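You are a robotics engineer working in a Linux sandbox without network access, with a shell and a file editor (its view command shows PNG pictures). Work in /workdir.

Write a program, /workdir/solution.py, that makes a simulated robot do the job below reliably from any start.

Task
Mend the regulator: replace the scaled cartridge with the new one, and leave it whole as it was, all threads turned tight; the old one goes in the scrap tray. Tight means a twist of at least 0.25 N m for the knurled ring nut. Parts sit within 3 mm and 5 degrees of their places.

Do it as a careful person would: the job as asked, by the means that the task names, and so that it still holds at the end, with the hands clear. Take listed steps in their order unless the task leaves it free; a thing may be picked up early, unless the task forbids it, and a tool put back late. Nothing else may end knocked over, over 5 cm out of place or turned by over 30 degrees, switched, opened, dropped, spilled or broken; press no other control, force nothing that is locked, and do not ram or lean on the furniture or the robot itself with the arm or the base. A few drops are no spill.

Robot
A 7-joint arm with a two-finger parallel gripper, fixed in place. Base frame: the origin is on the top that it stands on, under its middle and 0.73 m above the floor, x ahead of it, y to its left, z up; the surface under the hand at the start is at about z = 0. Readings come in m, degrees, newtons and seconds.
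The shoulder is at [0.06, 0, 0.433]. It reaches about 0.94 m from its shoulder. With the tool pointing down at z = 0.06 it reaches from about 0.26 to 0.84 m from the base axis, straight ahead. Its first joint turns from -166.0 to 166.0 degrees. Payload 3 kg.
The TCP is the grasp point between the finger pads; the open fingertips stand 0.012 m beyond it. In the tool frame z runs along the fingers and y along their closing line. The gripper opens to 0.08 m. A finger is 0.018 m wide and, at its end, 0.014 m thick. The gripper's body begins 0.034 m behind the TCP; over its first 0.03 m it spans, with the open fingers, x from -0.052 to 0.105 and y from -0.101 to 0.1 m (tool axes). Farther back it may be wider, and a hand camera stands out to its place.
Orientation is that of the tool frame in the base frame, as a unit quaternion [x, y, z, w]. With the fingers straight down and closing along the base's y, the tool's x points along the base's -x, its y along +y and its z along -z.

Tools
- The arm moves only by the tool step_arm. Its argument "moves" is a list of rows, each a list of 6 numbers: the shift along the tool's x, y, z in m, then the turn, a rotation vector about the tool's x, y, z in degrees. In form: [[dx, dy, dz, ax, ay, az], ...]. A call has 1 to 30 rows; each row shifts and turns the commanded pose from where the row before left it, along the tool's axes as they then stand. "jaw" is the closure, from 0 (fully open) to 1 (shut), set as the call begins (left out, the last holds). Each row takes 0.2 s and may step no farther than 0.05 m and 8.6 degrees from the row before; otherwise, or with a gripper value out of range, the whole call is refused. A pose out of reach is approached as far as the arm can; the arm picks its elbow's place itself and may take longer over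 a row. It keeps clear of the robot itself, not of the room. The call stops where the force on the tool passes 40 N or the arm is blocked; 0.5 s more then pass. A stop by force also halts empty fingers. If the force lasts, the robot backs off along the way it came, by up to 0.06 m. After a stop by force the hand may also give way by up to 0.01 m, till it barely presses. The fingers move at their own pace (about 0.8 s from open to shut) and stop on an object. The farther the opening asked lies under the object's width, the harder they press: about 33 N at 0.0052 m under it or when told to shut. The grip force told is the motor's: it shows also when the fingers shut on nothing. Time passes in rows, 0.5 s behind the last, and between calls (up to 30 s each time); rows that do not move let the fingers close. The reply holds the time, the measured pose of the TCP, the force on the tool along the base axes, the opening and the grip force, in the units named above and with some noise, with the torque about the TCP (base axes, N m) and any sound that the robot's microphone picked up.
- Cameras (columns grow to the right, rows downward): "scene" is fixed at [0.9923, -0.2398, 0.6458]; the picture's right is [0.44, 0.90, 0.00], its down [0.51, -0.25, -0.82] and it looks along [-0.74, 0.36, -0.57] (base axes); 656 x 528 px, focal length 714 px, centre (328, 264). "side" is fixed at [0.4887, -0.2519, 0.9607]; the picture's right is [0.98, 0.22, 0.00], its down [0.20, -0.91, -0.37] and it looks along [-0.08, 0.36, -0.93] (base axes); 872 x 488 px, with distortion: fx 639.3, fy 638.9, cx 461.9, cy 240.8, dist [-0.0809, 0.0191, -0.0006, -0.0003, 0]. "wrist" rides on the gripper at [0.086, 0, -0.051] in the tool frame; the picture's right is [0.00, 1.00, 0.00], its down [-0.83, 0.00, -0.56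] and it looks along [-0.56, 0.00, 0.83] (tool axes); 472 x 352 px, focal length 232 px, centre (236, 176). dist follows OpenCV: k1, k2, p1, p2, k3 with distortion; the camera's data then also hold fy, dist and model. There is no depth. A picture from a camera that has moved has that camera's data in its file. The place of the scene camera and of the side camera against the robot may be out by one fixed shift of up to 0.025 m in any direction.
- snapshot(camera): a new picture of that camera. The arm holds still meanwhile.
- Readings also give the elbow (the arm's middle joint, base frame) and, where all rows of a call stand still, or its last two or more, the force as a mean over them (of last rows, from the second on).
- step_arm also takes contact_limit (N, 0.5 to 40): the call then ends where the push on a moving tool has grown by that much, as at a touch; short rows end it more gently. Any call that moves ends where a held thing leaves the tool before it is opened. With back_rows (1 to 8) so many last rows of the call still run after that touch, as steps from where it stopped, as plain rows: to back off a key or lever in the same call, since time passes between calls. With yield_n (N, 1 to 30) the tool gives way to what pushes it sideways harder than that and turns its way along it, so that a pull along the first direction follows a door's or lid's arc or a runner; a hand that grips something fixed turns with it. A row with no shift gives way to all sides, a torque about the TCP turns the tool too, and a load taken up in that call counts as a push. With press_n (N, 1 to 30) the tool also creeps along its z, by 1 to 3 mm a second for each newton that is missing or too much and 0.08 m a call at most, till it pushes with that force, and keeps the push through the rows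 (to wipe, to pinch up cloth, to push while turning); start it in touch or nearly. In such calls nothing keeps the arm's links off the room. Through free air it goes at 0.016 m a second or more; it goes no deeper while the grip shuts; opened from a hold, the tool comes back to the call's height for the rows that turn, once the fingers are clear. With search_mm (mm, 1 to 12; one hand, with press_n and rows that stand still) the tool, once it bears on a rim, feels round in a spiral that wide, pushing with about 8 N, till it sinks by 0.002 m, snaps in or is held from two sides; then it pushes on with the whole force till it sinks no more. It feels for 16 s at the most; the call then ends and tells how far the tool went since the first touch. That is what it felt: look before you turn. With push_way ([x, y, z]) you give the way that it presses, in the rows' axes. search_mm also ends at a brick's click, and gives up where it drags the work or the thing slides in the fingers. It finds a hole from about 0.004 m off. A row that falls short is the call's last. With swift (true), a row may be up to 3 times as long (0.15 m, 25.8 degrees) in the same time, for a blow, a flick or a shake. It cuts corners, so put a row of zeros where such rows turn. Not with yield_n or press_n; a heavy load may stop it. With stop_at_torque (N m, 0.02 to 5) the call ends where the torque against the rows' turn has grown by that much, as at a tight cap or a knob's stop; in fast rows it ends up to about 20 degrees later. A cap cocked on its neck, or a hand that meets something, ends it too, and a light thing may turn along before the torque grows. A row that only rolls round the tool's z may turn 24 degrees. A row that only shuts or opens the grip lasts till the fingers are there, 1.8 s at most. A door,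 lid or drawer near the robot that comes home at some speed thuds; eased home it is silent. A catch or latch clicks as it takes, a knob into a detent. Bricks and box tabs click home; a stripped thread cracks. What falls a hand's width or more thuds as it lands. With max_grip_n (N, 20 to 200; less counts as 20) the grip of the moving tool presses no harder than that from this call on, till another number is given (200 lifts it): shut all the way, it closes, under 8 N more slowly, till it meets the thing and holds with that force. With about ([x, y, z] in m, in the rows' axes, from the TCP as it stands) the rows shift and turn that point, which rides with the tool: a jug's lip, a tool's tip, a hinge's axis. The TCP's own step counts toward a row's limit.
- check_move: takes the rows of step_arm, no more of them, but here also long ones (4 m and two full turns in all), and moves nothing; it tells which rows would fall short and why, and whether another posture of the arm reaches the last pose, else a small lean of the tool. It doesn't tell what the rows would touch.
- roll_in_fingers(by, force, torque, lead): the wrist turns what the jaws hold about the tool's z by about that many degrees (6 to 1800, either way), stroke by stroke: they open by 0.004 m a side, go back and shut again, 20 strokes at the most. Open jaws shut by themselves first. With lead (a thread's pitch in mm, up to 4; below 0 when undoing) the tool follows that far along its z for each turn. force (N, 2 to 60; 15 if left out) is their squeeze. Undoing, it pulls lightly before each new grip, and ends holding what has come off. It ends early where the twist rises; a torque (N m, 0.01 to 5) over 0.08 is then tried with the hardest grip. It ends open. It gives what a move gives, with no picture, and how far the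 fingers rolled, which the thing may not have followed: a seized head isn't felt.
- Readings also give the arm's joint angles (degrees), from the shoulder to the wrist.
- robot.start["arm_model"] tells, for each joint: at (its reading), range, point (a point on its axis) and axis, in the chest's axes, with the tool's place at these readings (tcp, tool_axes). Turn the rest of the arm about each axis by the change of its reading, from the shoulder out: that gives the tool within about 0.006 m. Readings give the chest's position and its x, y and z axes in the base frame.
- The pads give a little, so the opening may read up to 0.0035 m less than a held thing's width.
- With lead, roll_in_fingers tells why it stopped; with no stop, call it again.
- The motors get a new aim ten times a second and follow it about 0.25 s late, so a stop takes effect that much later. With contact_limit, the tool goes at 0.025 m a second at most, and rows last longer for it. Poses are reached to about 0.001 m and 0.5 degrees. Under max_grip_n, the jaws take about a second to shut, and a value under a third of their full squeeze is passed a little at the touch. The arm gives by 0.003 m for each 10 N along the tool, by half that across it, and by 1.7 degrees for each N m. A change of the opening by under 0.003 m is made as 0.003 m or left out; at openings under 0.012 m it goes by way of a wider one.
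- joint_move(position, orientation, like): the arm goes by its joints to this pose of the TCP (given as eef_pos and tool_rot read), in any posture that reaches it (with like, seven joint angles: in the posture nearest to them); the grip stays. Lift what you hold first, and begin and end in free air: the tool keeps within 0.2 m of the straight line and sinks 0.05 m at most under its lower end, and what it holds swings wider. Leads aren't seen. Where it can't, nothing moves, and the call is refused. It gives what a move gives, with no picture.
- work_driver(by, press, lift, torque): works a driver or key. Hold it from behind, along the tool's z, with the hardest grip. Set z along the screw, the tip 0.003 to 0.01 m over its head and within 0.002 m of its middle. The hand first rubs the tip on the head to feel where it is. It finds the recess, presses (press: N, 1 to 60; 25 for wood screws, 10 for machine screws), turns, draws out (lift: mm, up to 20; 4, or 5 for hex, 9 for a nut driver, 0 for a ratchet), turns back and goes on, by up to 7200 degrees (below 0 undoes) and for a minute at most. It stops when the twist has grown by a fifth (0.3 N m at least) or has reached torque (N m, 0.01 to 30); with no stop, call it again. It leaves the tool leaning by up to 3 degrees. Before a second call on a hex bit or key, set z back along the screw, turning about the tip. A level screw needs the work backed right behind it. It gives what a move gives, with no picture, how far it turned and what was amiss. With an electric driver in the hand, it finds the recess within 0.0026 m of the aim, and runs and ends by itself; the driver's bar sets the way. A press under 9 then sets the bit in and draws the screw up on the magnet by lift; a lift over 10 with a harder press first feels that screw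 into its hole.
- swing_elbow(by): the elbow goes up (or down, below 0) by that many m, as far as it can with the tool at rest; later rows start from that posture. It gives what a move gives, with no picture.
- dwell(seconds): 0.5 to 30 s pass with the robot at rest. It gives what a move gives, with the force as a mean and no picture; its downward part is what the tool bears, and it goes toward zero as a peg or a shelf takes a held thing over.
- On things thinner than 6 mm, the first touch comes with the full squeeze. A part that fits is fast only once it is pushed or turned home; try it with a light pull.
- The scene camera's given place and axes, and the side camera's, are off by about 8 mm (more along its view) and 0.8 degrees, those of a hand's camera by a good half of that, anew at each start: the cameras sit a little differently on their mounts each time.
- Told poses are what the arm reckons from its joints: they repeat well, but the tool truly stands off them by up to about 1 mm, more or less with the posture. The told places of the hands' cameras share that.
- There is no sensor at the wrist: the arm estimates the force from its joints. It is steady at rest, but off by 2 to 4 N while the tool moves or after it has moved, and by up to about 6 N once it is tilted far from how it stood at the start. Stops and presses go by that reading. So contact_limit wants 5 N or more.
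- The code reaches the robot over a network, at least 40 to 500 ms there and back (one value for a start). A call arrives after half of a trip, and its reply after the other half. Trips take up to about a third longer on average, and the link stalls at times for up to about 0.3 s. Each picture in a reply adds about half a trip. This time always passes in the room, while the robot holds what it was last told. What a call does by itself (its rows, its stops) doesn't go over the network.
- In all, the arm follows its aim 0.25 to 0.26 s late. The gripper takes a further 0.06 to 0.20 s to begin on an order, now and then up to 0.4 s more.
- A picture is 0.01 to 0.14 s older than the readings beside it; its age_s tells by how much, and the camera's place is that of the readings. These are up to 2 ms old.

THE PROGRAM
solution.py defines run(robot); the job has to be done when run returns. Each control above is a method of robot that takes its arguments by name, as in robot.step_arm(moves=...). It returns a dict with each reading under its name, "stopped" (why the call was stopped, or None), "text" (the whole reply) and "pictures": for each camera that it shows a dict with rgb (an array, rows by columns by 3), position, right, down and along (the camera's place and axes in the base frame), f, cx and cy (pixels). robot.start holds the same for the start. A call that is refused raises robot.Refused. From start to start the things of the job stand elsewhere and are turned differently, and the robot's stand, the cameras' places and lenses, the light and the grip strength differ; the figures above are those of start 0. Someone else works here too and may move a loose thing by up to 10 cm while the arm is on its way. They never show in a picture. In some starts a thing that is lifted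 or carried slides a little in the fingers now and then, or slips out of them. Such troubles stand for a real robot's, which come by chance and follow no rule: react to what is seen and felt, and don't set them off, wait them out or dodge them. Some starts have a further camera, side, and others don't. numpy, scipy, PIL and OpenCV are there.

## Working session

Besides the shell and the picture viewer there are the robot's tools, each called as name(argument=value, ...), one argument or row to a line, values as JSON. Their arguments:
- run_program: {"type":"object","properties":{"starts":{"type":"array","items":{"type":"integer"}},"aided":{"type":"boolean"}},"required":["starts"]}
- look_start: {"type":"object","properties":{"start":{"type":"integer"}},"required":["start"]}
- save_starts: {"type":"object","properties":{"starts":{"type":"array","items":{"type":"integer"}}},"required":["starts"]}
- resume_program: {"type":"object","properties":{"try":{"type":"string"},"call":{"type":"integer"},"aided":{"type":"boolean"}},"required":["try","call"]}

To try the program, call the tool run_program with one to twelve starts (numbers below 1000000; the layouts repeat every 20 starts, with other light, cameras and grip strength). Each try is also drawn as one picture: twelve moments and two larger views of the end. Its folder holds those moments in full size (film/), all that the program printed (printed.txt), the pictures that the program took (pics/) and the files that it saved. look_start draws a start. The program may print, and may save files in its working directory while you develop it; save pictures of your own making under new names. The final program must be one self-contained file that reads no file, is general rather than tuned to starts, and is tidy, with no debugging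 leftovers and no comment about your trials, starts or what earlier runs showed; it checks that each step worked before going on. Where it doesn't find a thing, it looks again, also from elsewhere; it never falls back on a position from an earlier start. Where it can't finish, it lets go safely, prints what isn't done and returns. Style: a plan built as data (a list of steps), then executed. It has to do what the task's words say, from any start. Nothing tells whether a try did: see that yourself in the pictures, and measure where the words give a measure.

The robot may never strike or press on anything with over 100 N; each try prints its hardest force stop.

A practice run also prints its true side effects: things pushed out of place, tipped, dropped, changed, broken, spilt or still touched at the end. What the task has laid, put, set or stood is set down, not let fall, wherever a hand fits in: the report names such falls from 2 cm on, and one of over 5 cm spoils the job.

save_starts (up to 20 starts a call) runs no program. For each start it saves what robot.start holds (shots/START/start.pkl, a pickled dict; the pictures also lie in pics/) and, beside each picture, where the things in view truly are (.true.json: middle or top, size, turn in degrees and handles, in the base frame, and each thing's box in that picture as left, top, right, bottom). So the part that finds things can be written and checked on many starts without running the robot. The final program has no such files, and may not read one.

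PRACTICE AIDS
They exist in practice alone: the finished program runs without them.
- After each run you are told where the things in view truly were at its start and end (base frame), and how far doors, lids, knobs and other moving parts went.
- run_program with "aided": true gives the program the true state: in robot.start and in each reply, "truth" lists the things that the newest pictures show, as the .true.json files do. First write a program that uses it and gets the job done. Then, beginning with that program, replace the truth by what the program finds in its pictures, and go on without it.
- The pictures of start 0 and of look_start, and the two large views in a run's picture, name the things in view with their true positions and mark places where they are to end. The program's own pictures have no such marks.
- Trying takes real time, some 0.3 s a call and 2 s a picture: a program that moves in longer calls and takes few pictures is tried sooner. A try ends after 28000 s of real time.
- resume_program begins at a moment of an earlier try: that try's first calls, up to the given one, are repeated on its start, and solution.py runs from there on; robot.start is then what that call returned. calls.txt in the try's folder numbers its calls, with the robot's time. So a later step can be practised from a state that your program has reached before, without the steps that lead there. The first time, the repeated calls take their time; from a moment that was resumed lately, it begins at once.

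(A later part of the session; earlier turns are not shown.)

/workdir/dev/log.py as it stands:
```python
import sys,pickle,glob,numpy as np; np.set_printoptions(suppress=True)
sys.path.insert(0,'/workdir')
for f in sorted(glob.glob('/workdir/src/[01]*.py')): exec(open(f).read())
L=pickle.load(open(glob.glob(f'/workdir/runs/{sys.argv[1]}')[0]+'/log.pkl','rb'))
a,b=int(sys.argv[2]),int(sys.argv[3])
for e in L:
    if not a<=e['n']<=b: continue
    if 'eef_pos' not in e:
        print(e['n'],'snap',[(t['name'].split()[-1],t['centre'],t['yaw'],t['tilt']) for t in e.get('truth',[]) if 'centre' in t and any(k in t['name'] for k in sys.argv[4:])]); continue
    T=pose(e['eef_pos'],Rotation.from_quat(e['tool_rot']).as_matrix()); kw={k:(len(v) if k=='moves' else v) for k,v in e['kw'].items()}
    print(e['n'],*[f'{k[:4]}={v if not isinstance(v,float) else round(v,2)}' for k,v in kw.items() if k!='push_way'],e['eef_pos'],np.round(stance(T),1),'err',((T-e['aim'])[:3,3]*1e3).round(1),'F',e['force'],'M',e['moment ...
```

```bash
cd /workdir && awk '$1>=222 && $1<=375' runs/028_start14/log.txt | cut -c1-170; python3 dev/log.py 028_start14 238 275 | cut -c1-190
```

```text
      224 slide 0.0 slip ring
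      227 slide 0.0 slip ring
    229 down slip ring regulator [ 0.5  0.3 -0.2] 
      232 locate True slip ring [0.69 2.25 0.84] [155.2, 400.6, 78.9] tilt 0.0
    232 grip spring seat [-150.   -0.] -> regulator [0.155 0.401 0.083] tilt 0 cpu 0.6
      235 locate True spring seat [0.57 1.26 1.  ] [280.8, 519.8, 0.9] tilt 0.0
      241 slide 0.0 spring seat
      244 slide 0.0 spring seat
      248 slide 0.0 spring seat
   250 ('spring seat', 'regulator') the spring seat does not go down to its place
      253 slide 0.0 spring seat
      257 slide 0.0 spring seat
   259 ('spring seat', 'regulator') the spring seat does not go down to its place
      263 slide 0.0 spring seat
    265 down spring seat bench [ 0.4  0.3 -0.9] 
      268 locate True spring seat [0.58 0.86 1.  ] [275.7, 298.5, 0.9] tilt 0.0
      271 locate True slip ring [0.73 1.73 0.86] [154.4, 400.2, 78.9] tilt 0.0
    271 grip spring seat [165.  -0.] -> regulator [0.154 0.4   0.083] tilt 0 cpu 0.5
      274 locate False spring seat [0.56 0.1  1.  ] [275.7, 298.5, 0.9] tilt 0.0
   274 ('spring seat', 'regulator') something has been moved
      283 search 2 True spring seat [1.   1.81 1.  ] [270.9, 296.5, 15.6] tilt 136.6 cpu 3
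      294 search 3 True spring seat [0.59 1.4  1.  ] [257.8, 244.9, 13.5] tilt 171.9 cpu 5
    294 found astray spring seat [0.59 1.4  1.  ] [257.8, 244.9, 13.5] tilt 171.9
    294 grip spring seat [-90. -18.] -> bench [0.283 0.3   0.026] tilt 92 cpu 0.3
      305 slide 0.0 spring seat
   306 ('spring seat', 'regulator') the hand did not get through: it found no way there; nothing moved
   307 ('spring seat', 'regulator') the hand did not get through: it found no way there; nothing moved
   308 ('spring seat', 'regulator') the hand did not get through: it found no way there; nothing moved
   309 ('spring seat', 'regulator') the hand did not get through: it found no way there; nothing moved
      312 slide 0.0 spring seat
      316 slide 8.0 spring seat
   318 ('spring seat', 'regulator') the spring seat does not go down to its place
      322 slide 0.0 spring seat
    324 down spring seat bench [ 0.3 -0.3 -2.2] 
      333 search 2 True spring seat [0.87 1.64 1.  ] [273.6, 304.8, 12.1] tilt 87.6 cpu 3
      344 search 3 True spring seat [0.91 1.83 1.  ] [273.7, 304.8, 15.0] tilt 89.4 cpu 4
    344 found astray spring seat [0.91 1.83 1.  ] [273.7, 304.8, 15.0] tilt 89.4
    344 grip spring seat [-80.  50.] -> bench [0.277 0.301 0.007] tilt 21 cpu 0.1
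   354 ('spring seat', 'regulator') the part slipped out of the fingers
      362 search 2 True spring seat [0.99 1.96 1.  ] [267.3, 239.7, 12.9] tilt 144.2 cpu 3
      373 search 3 True spring seat [0.77 1.87 1.  ] [266.2, 243.1, 1.0] tilt 2.2 cpu 4
    373 found bench spring seat [0.77 1.87 1.  ] [266.5, 243.0, 0.9] tilt 0.0
238 move=1 jaw=1.0 [0.2807, 0.5199, 0.0195] [-150.    -0.1] err [-0.1  0.   0.1] F [-0.6, -0.4, 2.5] M -0.07 0.029 
239 snap []
240 move=16 cont=12.0 [0.2808, 0.5204, 0.0941] [-150.    -0.1] err [ 0.   0.5 -0.3] F [-2.8, -0.6, 0.3] M -0.12 0.0287 
241 snap []
242 move=2 [0.281, 0.5195, 0.1347] [-150.    -0.1] err [ 0.2 -0.4  0.3] F [-2.4, -1.8, 0.4] M -0.05 0.0287 
243 posi=[0.155215215904818, 0.4006130122840714, 0.15479969544515615] like=[76.69438002954958, 14.527713702365482, 0.0, 152.72401929081985, 0.5140607559531205, 12.857041135094295, -133.77917
244 snap []
245 move=1 [0.1551, 0.4005, 0.1549] [-150.    -0.1] err [ 0.2 -0.   0.1] F [-2.1, 0.8, -0.8] M -0.08 0.0283 
246 move=12 cont=8 [0.1544, 0.4006, 0.1315] [-150.    -0.1] err [-0.5  0.  35. ] F [-1.9, -1.2, 0.7] M -0.04 0.0283 stopped in row 7: the force on the tool changed by
247 move=8 cont=8 [0.1547, 0.4012, 0.1304] [-150.    -0.1] err [-0.2  0.6 33.9] F [-2.7, -0.6, 1.9] M -0.06 0.0283 stopped in row 2: the force on the tool changed by
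248 snap []
249 move=2 pres=9 sear=2 [0.1581, 0.4014, 0.1192] [-150.    -0.4] err [  3.2   0.8 -11.2] F [-1.7, -0.4, 0.4] M 0.03 0.0283 stopped in row 2: it sank and bears again, or is h
250 move=4 [0.1569, 0.4018, 0.1195] [-150.2    0. ] err [ 2.   1.2 -0. ] F [2.8, 0.6, 1.2] M -0.05 0.0283 
251 move=11 cont=16 [0.155, 0.4014, 0.1699] [-150.2   -0.1] err [0.1 0.8 0.4] F [-1.4, 1.2, 0.0] M -0.11 0.0283 
252 posi=[0.15491355978675178, 0.40057930272547937, 0.15479969544515615] like=[76.73424644176956, 14.51837048408922, 0.0, 152.74240290032233, 0.5147531033293318, 12.847922111295363, -133.740
253 snap []
254 move=1 [0.1553, 0.4008, 0.1548] [-150.2   -0.1] err [-0.3 -0.   0. ] F [-1.7, -0.3, 1.5] M -0.02 0.0283 
255 move=12 cont=8 [0.1555, 0.4009, 0.1296] [-150.1   -0.1] err [-0.1  0.  33.1] F [-1.0, -0.2, 0.6] M -0.06 0.0283 stopped in row 7: the force on the tool changed by
256 move=7 cont=8 [0.1562, 0.4015, 0.129] [-150.2    0. ] err [ 0.6  0.6 32.5] F [0.1, -0.7, 2.1] M -0.07 0.0283 stopped in row 2: the force on the tool changed by
257 snap []
258 move=2 pres=9 sear=2 [0.1582, 0.4021, 0.117] [-150.2   -0.5] err [  2.6   1.2 -12. ] F [-2.2, -0.3, -0.3] M -0.03 0.0283 stopped in row 2: it sank and bears again, or is h
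259 move=3 [0.1572, 0.4014, 0.1173] [-150.3   -0.4] err [ 1.6  0.6 -0. ] F [1.5, 0.2, 0.4] M -0.04 0.0283 
260 move=11 cont=16 [0.1556, 0.4015, 0.1669] [-150.2   -0.5] err [ 0.   0.7 -0.4] F [-1.2, 0.0, -0.1] M -0.15 0.0283 
261 posi=[0.27511484290885285, 0.30016740476502196, 0.13449969544515616] like=[54.64363408251027, 15.32961568857487, 0.0, 159.20430047605515, 1.3231670150913686, 5.55905302230407, -126.68000
262 move=2 [0.2749, 0.2997, 0.0946] [-179.9   -0.3] err [-0.2 -0.5  0.1] F [-0.7, 0.3, 1.0] M -0.04 0.0283 
263 snap []
264 move=1 [0.2747, 0.2996, 0.0947] [-179.9   -0.3] err [-0.4 -0.6  0.2] F [-0.7, 0.3, 0.9] M -0.04 0.0283 
265 move=16 cont=8 [0.2756, 0.3004, 0.0186] [-179.9   -0.3] err [0.5 0.2 4.1] F [-2.1, -1.5, 0.1] M 0.01 0.0283 stopped in row 16: the force on the tool changed b
266 move=1 jaw=0.41 [0.2757, 0.3005, 0.0188] [-179.9   -0.3] err [0.6 0.3 0.2] F [-2.2, -1.5, 0.7] M 0.01 0.0473 
267 move=6 [0.2752, 0.3, 0.1065] [-179.9   -0.3] err [ 0.1 -0.2  0.6] F [-1.8, 0.8, -1.3] M -0.02 0.0473 
268 snap []
269 posi=[0.1583005671410465, 0.4045503810185456, 0.16345761621759847] like=[76.35707776234473, 13.265608719110839, 0.0, 152.2869062403856, -0.0005977467357109916, 14.447993039852014, -118.6
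270 move=1 jaw=0.0 [0.1583, 0.4047, 0.1636] [-165.2    0.1] err [-0.   0.1  0.1] F [-2.4, -2.5, 1.1] M -0.08 0.0801 
271 snap []
272 posi=[0.2757303073072342, 0.2985058085642169, 0.10585852695503571] like=[54.1801666931767, 21.7737660372423, 0.0, 157.60676149600022, 0.027065936927345446, 0.6199836681189613, -110.85729
273 move=1 jaw=0.41 [0.2754, 0.2983, 0.1052] [164.9   0. ] err [-0.3 -0.2 -0.7] F [-2.0, -1.1, 2.1] M -0.01 0.0469 
274 snap []
275 move=1 jaw=0.16 [0.2754, 0.2983, 0.1051] [164.9   0. ] err [-0.3 -0.2 -0.8] F [-2.1, -1.0, 2.1] M -0.02 0.0668 
```

```bash
cd /workdir && ls && wc -l src/*
```

```text
__pycache__
ba.py
bak
cell.py
dev
lib_motion.py
mont.py
pics
runs
shots
solution.py
src
start0
v
   31 src/00_head.py
   69 src/10_geom.py
  143 src/20_shapes.py
  128 src/30_arm.py
  206 src/40_cell.py
  224 src/50_picture.py
  143 src/52_search.py
  108 src/55_eyes.py
  144 src/60_hand.py
  209 src/62_carry.py
  231 src/64_job.py
   36 src/70_plan.py
 1672 total
```

```bash
cd /workdir && cat src/00_head* src/10_geom* src/20_shapes* src/30_arm*
```

```text
"""Mend the pressure regulator: swap its scaled cartridge for the new one.

The job is the list PLAN at the end of this file. The things are found by fitting their known
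shapes to the wrist camera's pictures. Lengths are in metres and angles in degrees, unless said otherwise.
"""
from contextlib import suppress
from dataclasses import dataclass, replace

import cv2
import numpy as np
from scipy.spatial.transform import Rotation


class Trouble(Exception):
    """A step cannot be finished."""


class Setback(Trouble):
    """Something went amiss that a fresh look and another try may mend."""


class Stuck(Setback):
    """A gripped part is held fast where it is."""


class Missing(Trouble):
    """A thing is nowhere to be seen."""


# ---------------------------------------------------------------- geometry

MM = 0.001
UP = np.array([0.0, 0.0, 1.0])
inverse = np.linalg.inv


def length(v):
    return np.linalg.norm(v, axis=-1)


def unit(v):
    return v / np.maximum(length(v), 1e-12)[..., None]


def wrapped(degrees):
    return (degrees + 180) % 360 - 180


def bearing(v):
    return np.degrees(np.arctan2(v[..., 1], v[..., 0]))


def pose(position=(0, 0, 0), rotation=np.eye(3)):
    """One homogeneous transform, or a stack of them."""
    position = np.asarray(position, float)
    T = np.zeros(np.broadcast_shapes(position.shape[:-1], rotation.shape[:-2]) + (4, 4))
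    T[..., :3, :3], T[..., :3, 3], T[..., 3, 3] = rotation, position, 1
    return T


def turned(axis, degrees):
    vector = np.multiply.outer(np.radians(degrees), np.eye(3)["xyz".index(axis)])
    return pose(rotation=Rotation.from_rotvec(vector).as_matrix())


def nudge(twist):
    """The transform of a shift and a rotation vector in radians."""
    return pose(twist[:3], Rotation.from_rotvec(twist[3:]).as_matrix())


def moved(T, points):
    return np.asarray(points) @ np.swapaxes(T[..., :3, :3], -1, -2) + T[..., None, :3, 3]


def raised(T, height):
    return pose(np.multiply.outer(height, UP)) @ T


def tilt(T):
    return np.degrees(np.arccos(np.clip(T[..., 2, 2], -1, 1)))


def pointing(heading, lean=0.0):
    """The tool pointing down, its camera looking along heading and swung upward by lean."""
    return turned("z", heading) @ turned("y", 180 + np.asarray(lean))


def stance(T):
    """The heading and the lean of a tool pose."""
    heading = wrapped(bearing(T[..., :3, 1]) - 90)
    return heading, np.degrees(np.arctan2(T[..., 2, 0], -T[..., 2, 2]))


def grid(*axes):
    return np.stack(np.meshgrid(*axes, indexing="ij"), -1).reshape(-1, len(axes))


CIRCLE = turned("z", np.arange(0, 360, 22.5))[:, :3, 0]


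# ---------------------------------------------------------------- shapes

BENCH, BLACK, WHITE, GREY, BRASS, YELLOW, RED, RUST, BLUE, STEEL, BROWN, VAGUE = range(12)


class Cone:
    """The surface that the line from (r0, z0) to (r1, z1) sweeps round the z axis of frame."""

    def __init__(self, start, end, colour, frame):
        self.start, self.step = np.array(start), np.subtract(end, start)
        self.colour, self.inward = colour, inverse(frame)
        self.radius = max(start[0], end[0])
        self.low, self.high = sorted((start[1], end[1]))
        self.points = moved(frame, np.vstack([CIRCLE * r + z * UP for r, z in (start, end)]))

    def hit(self, origin, rays):
        o, d = moved(self.inward, origin[None])[0], rays @ self.inward[:3, :3].T
        b, a = unit(self.step) * (-1, 1)
        w0, w1 = a * self.start[0] + b * (self.start[1] - o[2]), -b * d[:, 2]
        A, B, C = d[:, 0] ** 2 + d[:, 1] ** 2, d[:, :2] @ o[:2], o[:2] @ o[:2]
        square = a * a * (B * B - A * C) + A * w0 * w0 - 2 * B * w0 * w1 + C * w1 * w1
        root = a * np.sqrt(np.maximum(square, 0)) * np.array([[-1], [1]])
        t = (w0 * w1 - a * a * B + root) / (a * a * A - w1 * w1 + 1e-15)
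        r = np.sqrt(np.maximum(A * t * t + 2 * B * t + C, 0)) - self.start[0]
        z = o[2] + t * d[:, 2] - self.start[1]
        along = (r * self.step[0] + z * self.step[1]) / (self.step @ self.step)
        on = (square >= 0) & (t > 0) & (along >= 0) & (along <= 1) & (np.abs(a * r + b * z) < 1e-5)
        return np.where(on, t, np.inf).min(0)

    def distance(self, points):
        p = moved(self.inward, points)
        return np.hypot(np.maximum(length(p[:, :2]) - self.radius, 0),
                        p[:, 2] - np.clip(p[:, 2], self.low, self.high))


class Box:
    """A block between two corners, given in mm in the axes of frame."""

    def __init__(self, corner, opposite, colour, frame=pose()):
        self.low, self.high = np.sort([corner, opposite], 0) * MM
        self.colour, self.inward = colour, inverse(frame)
        self.points = moved(frame, grid(*zip(self.low, self.high)))

    def hit(self, origin, rays):
        o, d = moved(self.inward, origin[None])[0], rays @ self.inward[:3, :3].T + 1e-12
        one, other = (self.low - o) / d, (self.high - o) / d
        near, far = np.minimum(one, other).max(1), np.maximum(one, other).min(1)
        return np.where((near < far) & (near > 0), near, np.inf)

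    def distance(self, points):
        p = moved(self.inward, points)
        return length(p - np.clip(p, self.low, self.high))


def lathe(*profile, frame=pose()):
    """Cones through the points (r, z, colour up to this point) of a profile in mm."""
    return [Cone(np.multiply(a[:2], MM), np.multiply(b[:2], MM), b[2], frame)
            for a, b in zip(profile, profile[1:])]


def rod(radius, low, high, colour, frame=pose()):
    return lathe((0, low), (radius, low, colour), (radius, high, colour), (0, high, colour), frame=frame)


def cartridge_shape(body, flange):
    return lathe((0, 0.5), (14.5, 0.5, body), (14.5, 9, body), (14.5, 24, VAGUE), (14.5, 39.3, body), (22.9, 39.3, flange),
                 (22.9, 42, flange), (16.3, 42, flange), (16.3, 45.6, body), (15.3, 46.6, body), (5.9, 46.6, body),
                 (5.9, 74.3, body), (4.9, 75.3, body), (0, 75.3, body))


def bonnet_shape(nut, foot=0):
    """The bonnet with the ring nut round it, the nut's foot so many mm over its own."""
    return (lathe((16, 0), (23.5, 0, BLACK), (23.5, 5, BLACK), (18.4, 5, BLACK), (18.2, 61.5, BLACK), (14.8, 65.3, BLACK),
                  (8.9, 65.3, BLACK), (8.9, 71.2, RED), (7.9, 72.2, RED), (0, 72.2, RED), frame=pose(foot * MM * UP))
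            + lathe((25, 0), (27.2, 0, BRASS), (27.2, 33, BRASS), (19.1, 33, BRASS), (19.1, 28, VAGUE),
                    frame=pose((foot + nut) * MM * UP)))


def regulator_shape():
    pipe, branch = pose((0, 0, 0.0338)) @ turned("y", 90), pose((0.0417, 0, 0.0338)) @ turned("x", -90)
    shape = [Box((-113.3, -39.1, 0), (113.3, 39.1, 5), BLACK)]
    shape += rod(15.5, -62, 62, BRASS, pipe) + rod(10.7, 0, 45.7, BRASS, branch) + rod(13, 45.7, 66.7, RED, branch)
    shape += lathe((0, 13), (21.5, 13, BRASS), (21.5, 55, BRASS), (24, 55, BRASS), (24, 72, BRASS), (15, 72, BRASS),
                   (15, 35, VAGUE), (0, 35, VAGUE))
    for side in (-1, 1):
        shape += rod(20, 58 * side, 80 * side, VAGUE, pipe) + rod(12, 79 * side, 104 * side, VAGUE, pipe)
        shape += [Box((84 * side, -22.8, 4), (97.2 * side, 22.8, 49.7), BLACK)]
    return shape


def tray_shape():
    shape = [Box((-63, -43, 0), (63, 43, 4), RUST), Box((-54, -52, 0), (54, 52, 4), RUST)]
    for side in (-1, 1):
        shape += [Box((62 * side, -46, 3), (65.7 * side, 46, 28), RUST), Box((-57, 51 * side, 3), (57, 54.8 * side, 28), RUST)]
        shape += rod(7, 3, 28, RUST, pose((0.057, 0.046 * side, 0))) + rod(7, 3, 28, RUST, pose((-0.057, 0.046 * side, 0)))
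    return shape


def leaflet_shape():
    """A leaning board. Its origin lies under the drawing of the regulator from above."""
    board = pose((-0.101, -0.019, 0)) @ turned("x", 60)
    return [Box(*corners, colour, board) for *corners, colour in (
        ((-210, 0, -3), (210, 305, 0), WHITE), ((-202, 84, 0), (202, 298, 0.1), VAGUE),
        ((-152, 14, 0), (-48, 84, 0.1), VAGUE), ((28, 13, 0), (174, 63, 0.1), BLACK),
        ((50, 26, 0), (152, 49, 0.2), BRASS), ((83, 20, 0), (119, 56, 0.3), VAGUE),
        ((120, 49, 0), (135, 66, 0.2), BRASS), ((119, 66, 0), (136, 81, 0.2), RED))]


def finger_shape(opening):
    """What the wrist camera sees of the fingers, in the tool frame."""
    shape, gap = [], opening / MM / 2
    for side in (-1, 1):
        shape += [Box((-10, (gap - 0.3) * side, -12), (10, (gap + 16) * side, 13), VAGUE),
                  Box((-11, (gap + 3) * side, -50), (11, (gap + 30) * side, -4), VAGUE)]
    return shape


SHAPES = {
    "stand": [Box((-216, -115, 0), (148, 228, 100), VAGUE)] + rod(95, 0, 430, VAGUE, pose((0.04, 0, 0))),
    "walls": [Box((-850, 490, 0), (690, 590, 1000), VAGUE), Box((590, -400, 0), (690, 490, 1000), VAGUE),
              Box((-850, -400, 0), (-750, 490, 1000), VAGUE)],
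    "regulator": regulator_shape(),
    "tray": tray_shape(),
    "leaflet": leaflet_shape(),
    "old cartridge": cartridge_shape(BROWN, GREY),
    "new cartridge": cartridge_shape(WHITE, BLACK),
    "slip ring": lathe((17.8, 0), (23.2, 0, BLUE), (23.2, 8.2, BLUE), (17.8, 8.2, BLUE), (17.8, 0, BLUE)),
    "spring seat": lathe((6, 0), (14.8, 0, BRASS), (14.8, 11.3, BRASS), (8.6, 11.3, BRASS), (8.6, 16.2, BRASS),
                         (6, 16.2, BRASS), (6, 0, BRASS)),
    "spring": lathe((9, 1.5), (12.1, 1.5, STEEL), (12.1, 37, STEEL), (9, 37, STEEL), (9, 1.5, STEEL)),
    "spring button": lathe((0, 0.5), (8.6, 0.5, YELLOW), (8.6, 5.6, YELLOW), (13.2, 5.6, YELLOW), (13.2, 14.2, YELLOW),
                           (11.2, 15.8, YELLOW), (0, 15.8, YELLOW)),
    "bonnet": bonnet_shape(-23),
}
WHOLE = SHAPES["regulator"] + bonnet_shape(-23, 87)
NUT_LOOSE = {"regulator": bonnet_shape(-17), "bench": bonnet_shape(0), "astray": bonnet_shape(12)}


def shape_at(name, where):
    """A part's shape where it rests: the loose ring nut rides up on the bonnet."""
    return NUT_LOOSE.get(where, SHAPES[name]) if name == "bonnet" else SHAPES[name]


# ---------------------------------------------------------------- the arm

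FULL_OPENING = 0.08
STILL = [0.0] * 6
TOUCH = 8  # newtons


class Kinematics:
    """The arm's chain, solved for many poses at once."""

    def __init__(self, start):
        model, chest = start["arm_model"], np.array(start["chest position"])
        self.home = np.array(model["at"])
        self.low, self.high = np.array(model["range"]).T
        self.points = np.array(model["point"]) + chest
        self.axes = unit(np.array(model["axis"], float))
        self.tool = pose(np.array(model["tcp"]) + chest,
                         Rotation.from_matrix(np.array(model["tool_axes"]).T).as_matrix())
        self.pivot = self.points[1] * (1, 1, 0)

    def forward(self, joints):
        """Tool poses, and each joint's point and axis, for rows of joint angles."""
        T = np.tile(np.eye(4), (len(joints), 1, 1))
        points, axes = [], []
        for point, axis, angles in zip(self.points, self.axes, np.radians(joints - self.home).T):
            points.append(T[:, :3, :3] @ point + T[:, :3, 3])
            axes.append(T[:, :3, :3] @ axis)
            R = Rotation.from_rotvec(np.outer(angles, axis)).as_matrix()
            T = T @ pose(point - R @ point, R)
        return T @ self.tool, np.stack(points, 1), np.stack(axes, 1)

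    def solve(self, tools):
        """Joint angles for tool poses with the elbow straight up, and the degrees left to the nearest limit."""
        joints, free = np.tile([0.0, 25, 0, 125, 0, 40, 0], (len(tools), 1)), [0, 1, 3, 4, 5, 6]
        middle = (self.low[6] + self.high[6]) / 2
        joints[:, 0] = bearing(tools[:, :3, 3] - 0.21 * tools[:, :3, 2] - self.pivot)
        joints[:, 6] = middle + wrapped(bearing(tools[:, :3, 3] - self.pivot) - stance(tools)[0] - middle)
        for _ in range(20):
            T, points, axes = self.forward(joints)
            turn = Rotation.from_matrix(tools[:, :3, :3] @ T[:, :3, :3].transpose(0, 2, 1))
            error = np.hstack([tools[:, :3, 3] - T[:, :3, 3], 0.3 * turn.as_rotvec()])
            J = np.concatenate([np.cross(axes, T[:, None, :3, 3] - points), 0.3 * axes], 2)[:, free]
            step = np.linalg.solve(J @ J.transpose(0, 2, 1) + 2e-4 * np.eye(6), J @ error[..., None])[..., 0]
            joints[:, free] += np.degrees(step * 0.3 / np.maximum(np.abs(step).max(1, keepdims=True), 0.3))
        # A straight elbow is singular; so is a straight wrist, unless it bends in the arm's plane.
        margin = np.min([np.minimum(joints - self.low, self.high - joints).min(1), joints[:, 3] - 35,
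                         20 + np.maximum(joints[:, 5], 0) - np.abs(joints[:, 4]) / 2], 0)
        return joints, np.where(np.abs(error).max(1) < 0.002, margin, -90.0)


def line(start, goal, stride):
    """Poses along the straight line from one pose to another."""
    shift = goal[:3, 3] - start[:3, 3]
    twist = Rotation.from_matrix(start[:3, :3].T @ goal[:3, :3]).as_rotvec()
    count = int(max(length(shift) / stride, np.degrees(length(twist)) / 7.5)) + 1
    return [pose(shift * s) @ start @ nudge(np.r_[0, 0, 0, twist * s]) for s in np.arange(1, count + 1) / count]


class Arm:
    """Turns poses in the base frame into the robot's calls."""

    def __init__(self, robot):
        self.robot = robot
        self.load = None  # the width of what the fingers carry
        self.note(robot.start)
        self.aim = self.tool

    def note(self, reply):
        """Takes over the readings of a reply. Tells why its call stopped short, or None."""
        self.reply, self.opening, self.joints = reply, reply["opening"], np.array(reply["joint angles"])
        self.tool = pose(reply["eef_pos"], Rotation.from_quat(reply["tool_rot"]).as_matrix())
        stop = reply.get("stopped") or ("out of reach" if "out of reach" in reply.get("text", "") else None)
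        if stop and "row's line" not in stop:
            self.aim = self.tool
        if self.load and ("left the tool" in (stop or "") or self.opening < self.load - 0.004):
            self.load = None
            raise Setback("the part slipped out of the fingers")
        return stop

    def row(self, goal):
        step = inverse(self.aim) @ goal
        shift = step[:3, 3].round(4)
        turn = np.degrees(Rotation.from_matrix(step[:3, :3]).as_rotvec()).round(1)
        self.aim = self.aim @ nudge(np.r_[shift, np.radians(turn)])
        return [float(x) for x in (*shift, *turn)]

    def follow(self, poses, **options):
        """Goes through the poses. Tells why it stopped short, or None."""
        for first in range(0, len(poses), 30):
            start = self.aim
            stop = self.note(self.robot.step_arm(moves=[self.row(T) for T in poses[first:first + 30]], **options))
            if stop:
                way = unit(self.aim[:3, 3] - start[:3, 3])
                self.aim = pose(way * (way @ (self.tool[:3, 3] - self.aim[:3, 3]))) @ self.aim
                return stop
        return None

    def move(self, goal, stride=0.03, **options):
        return self.follow(line(self.aim, goal, stride), **options)

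    def cross(self, goal, joints):
        """Turns the joints evenly to the angles that put the tool at a pose. Tells why it stopped short, or None."""
        try:
            reply = self.robot.joint_move(position=goal[:3, 3].tolist(), like=joints.tolist(),
                                          orientation=Rotation.from_matrix(goal[:3, :3]).as_quat().tolist())
        except self.robot.Refused as refusal:
            return str(refusal)
        self.aim = goal
        return self.note(reply)

    def feel(self, goal, force=TOUCH, slack=0.002):
        """Creeps toward a pose and tells whether the hand met something.

        The force is only estimated, so a stop farther than slack from the goal has to come twice at one place."""
        for _ in range(5):
            before = self.tool[:3, 3]
            if not self.move(goal, 0.005, contact_limit=force):
                return False
            if length(goal[:3, 3] - self.tool[:3, 3]) < slack or length(self.tool[:3, 3] - before) < 0.0015:
                break
        return True

    def set_jaws(self, opening, **options):
        self.load = None
        self.note(self.robot.step_arm(moves=[STILL], jaw=float(np.clip(1 - opening / FULL_OPENING, 0, 1)), **options))
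        return self.opening
```

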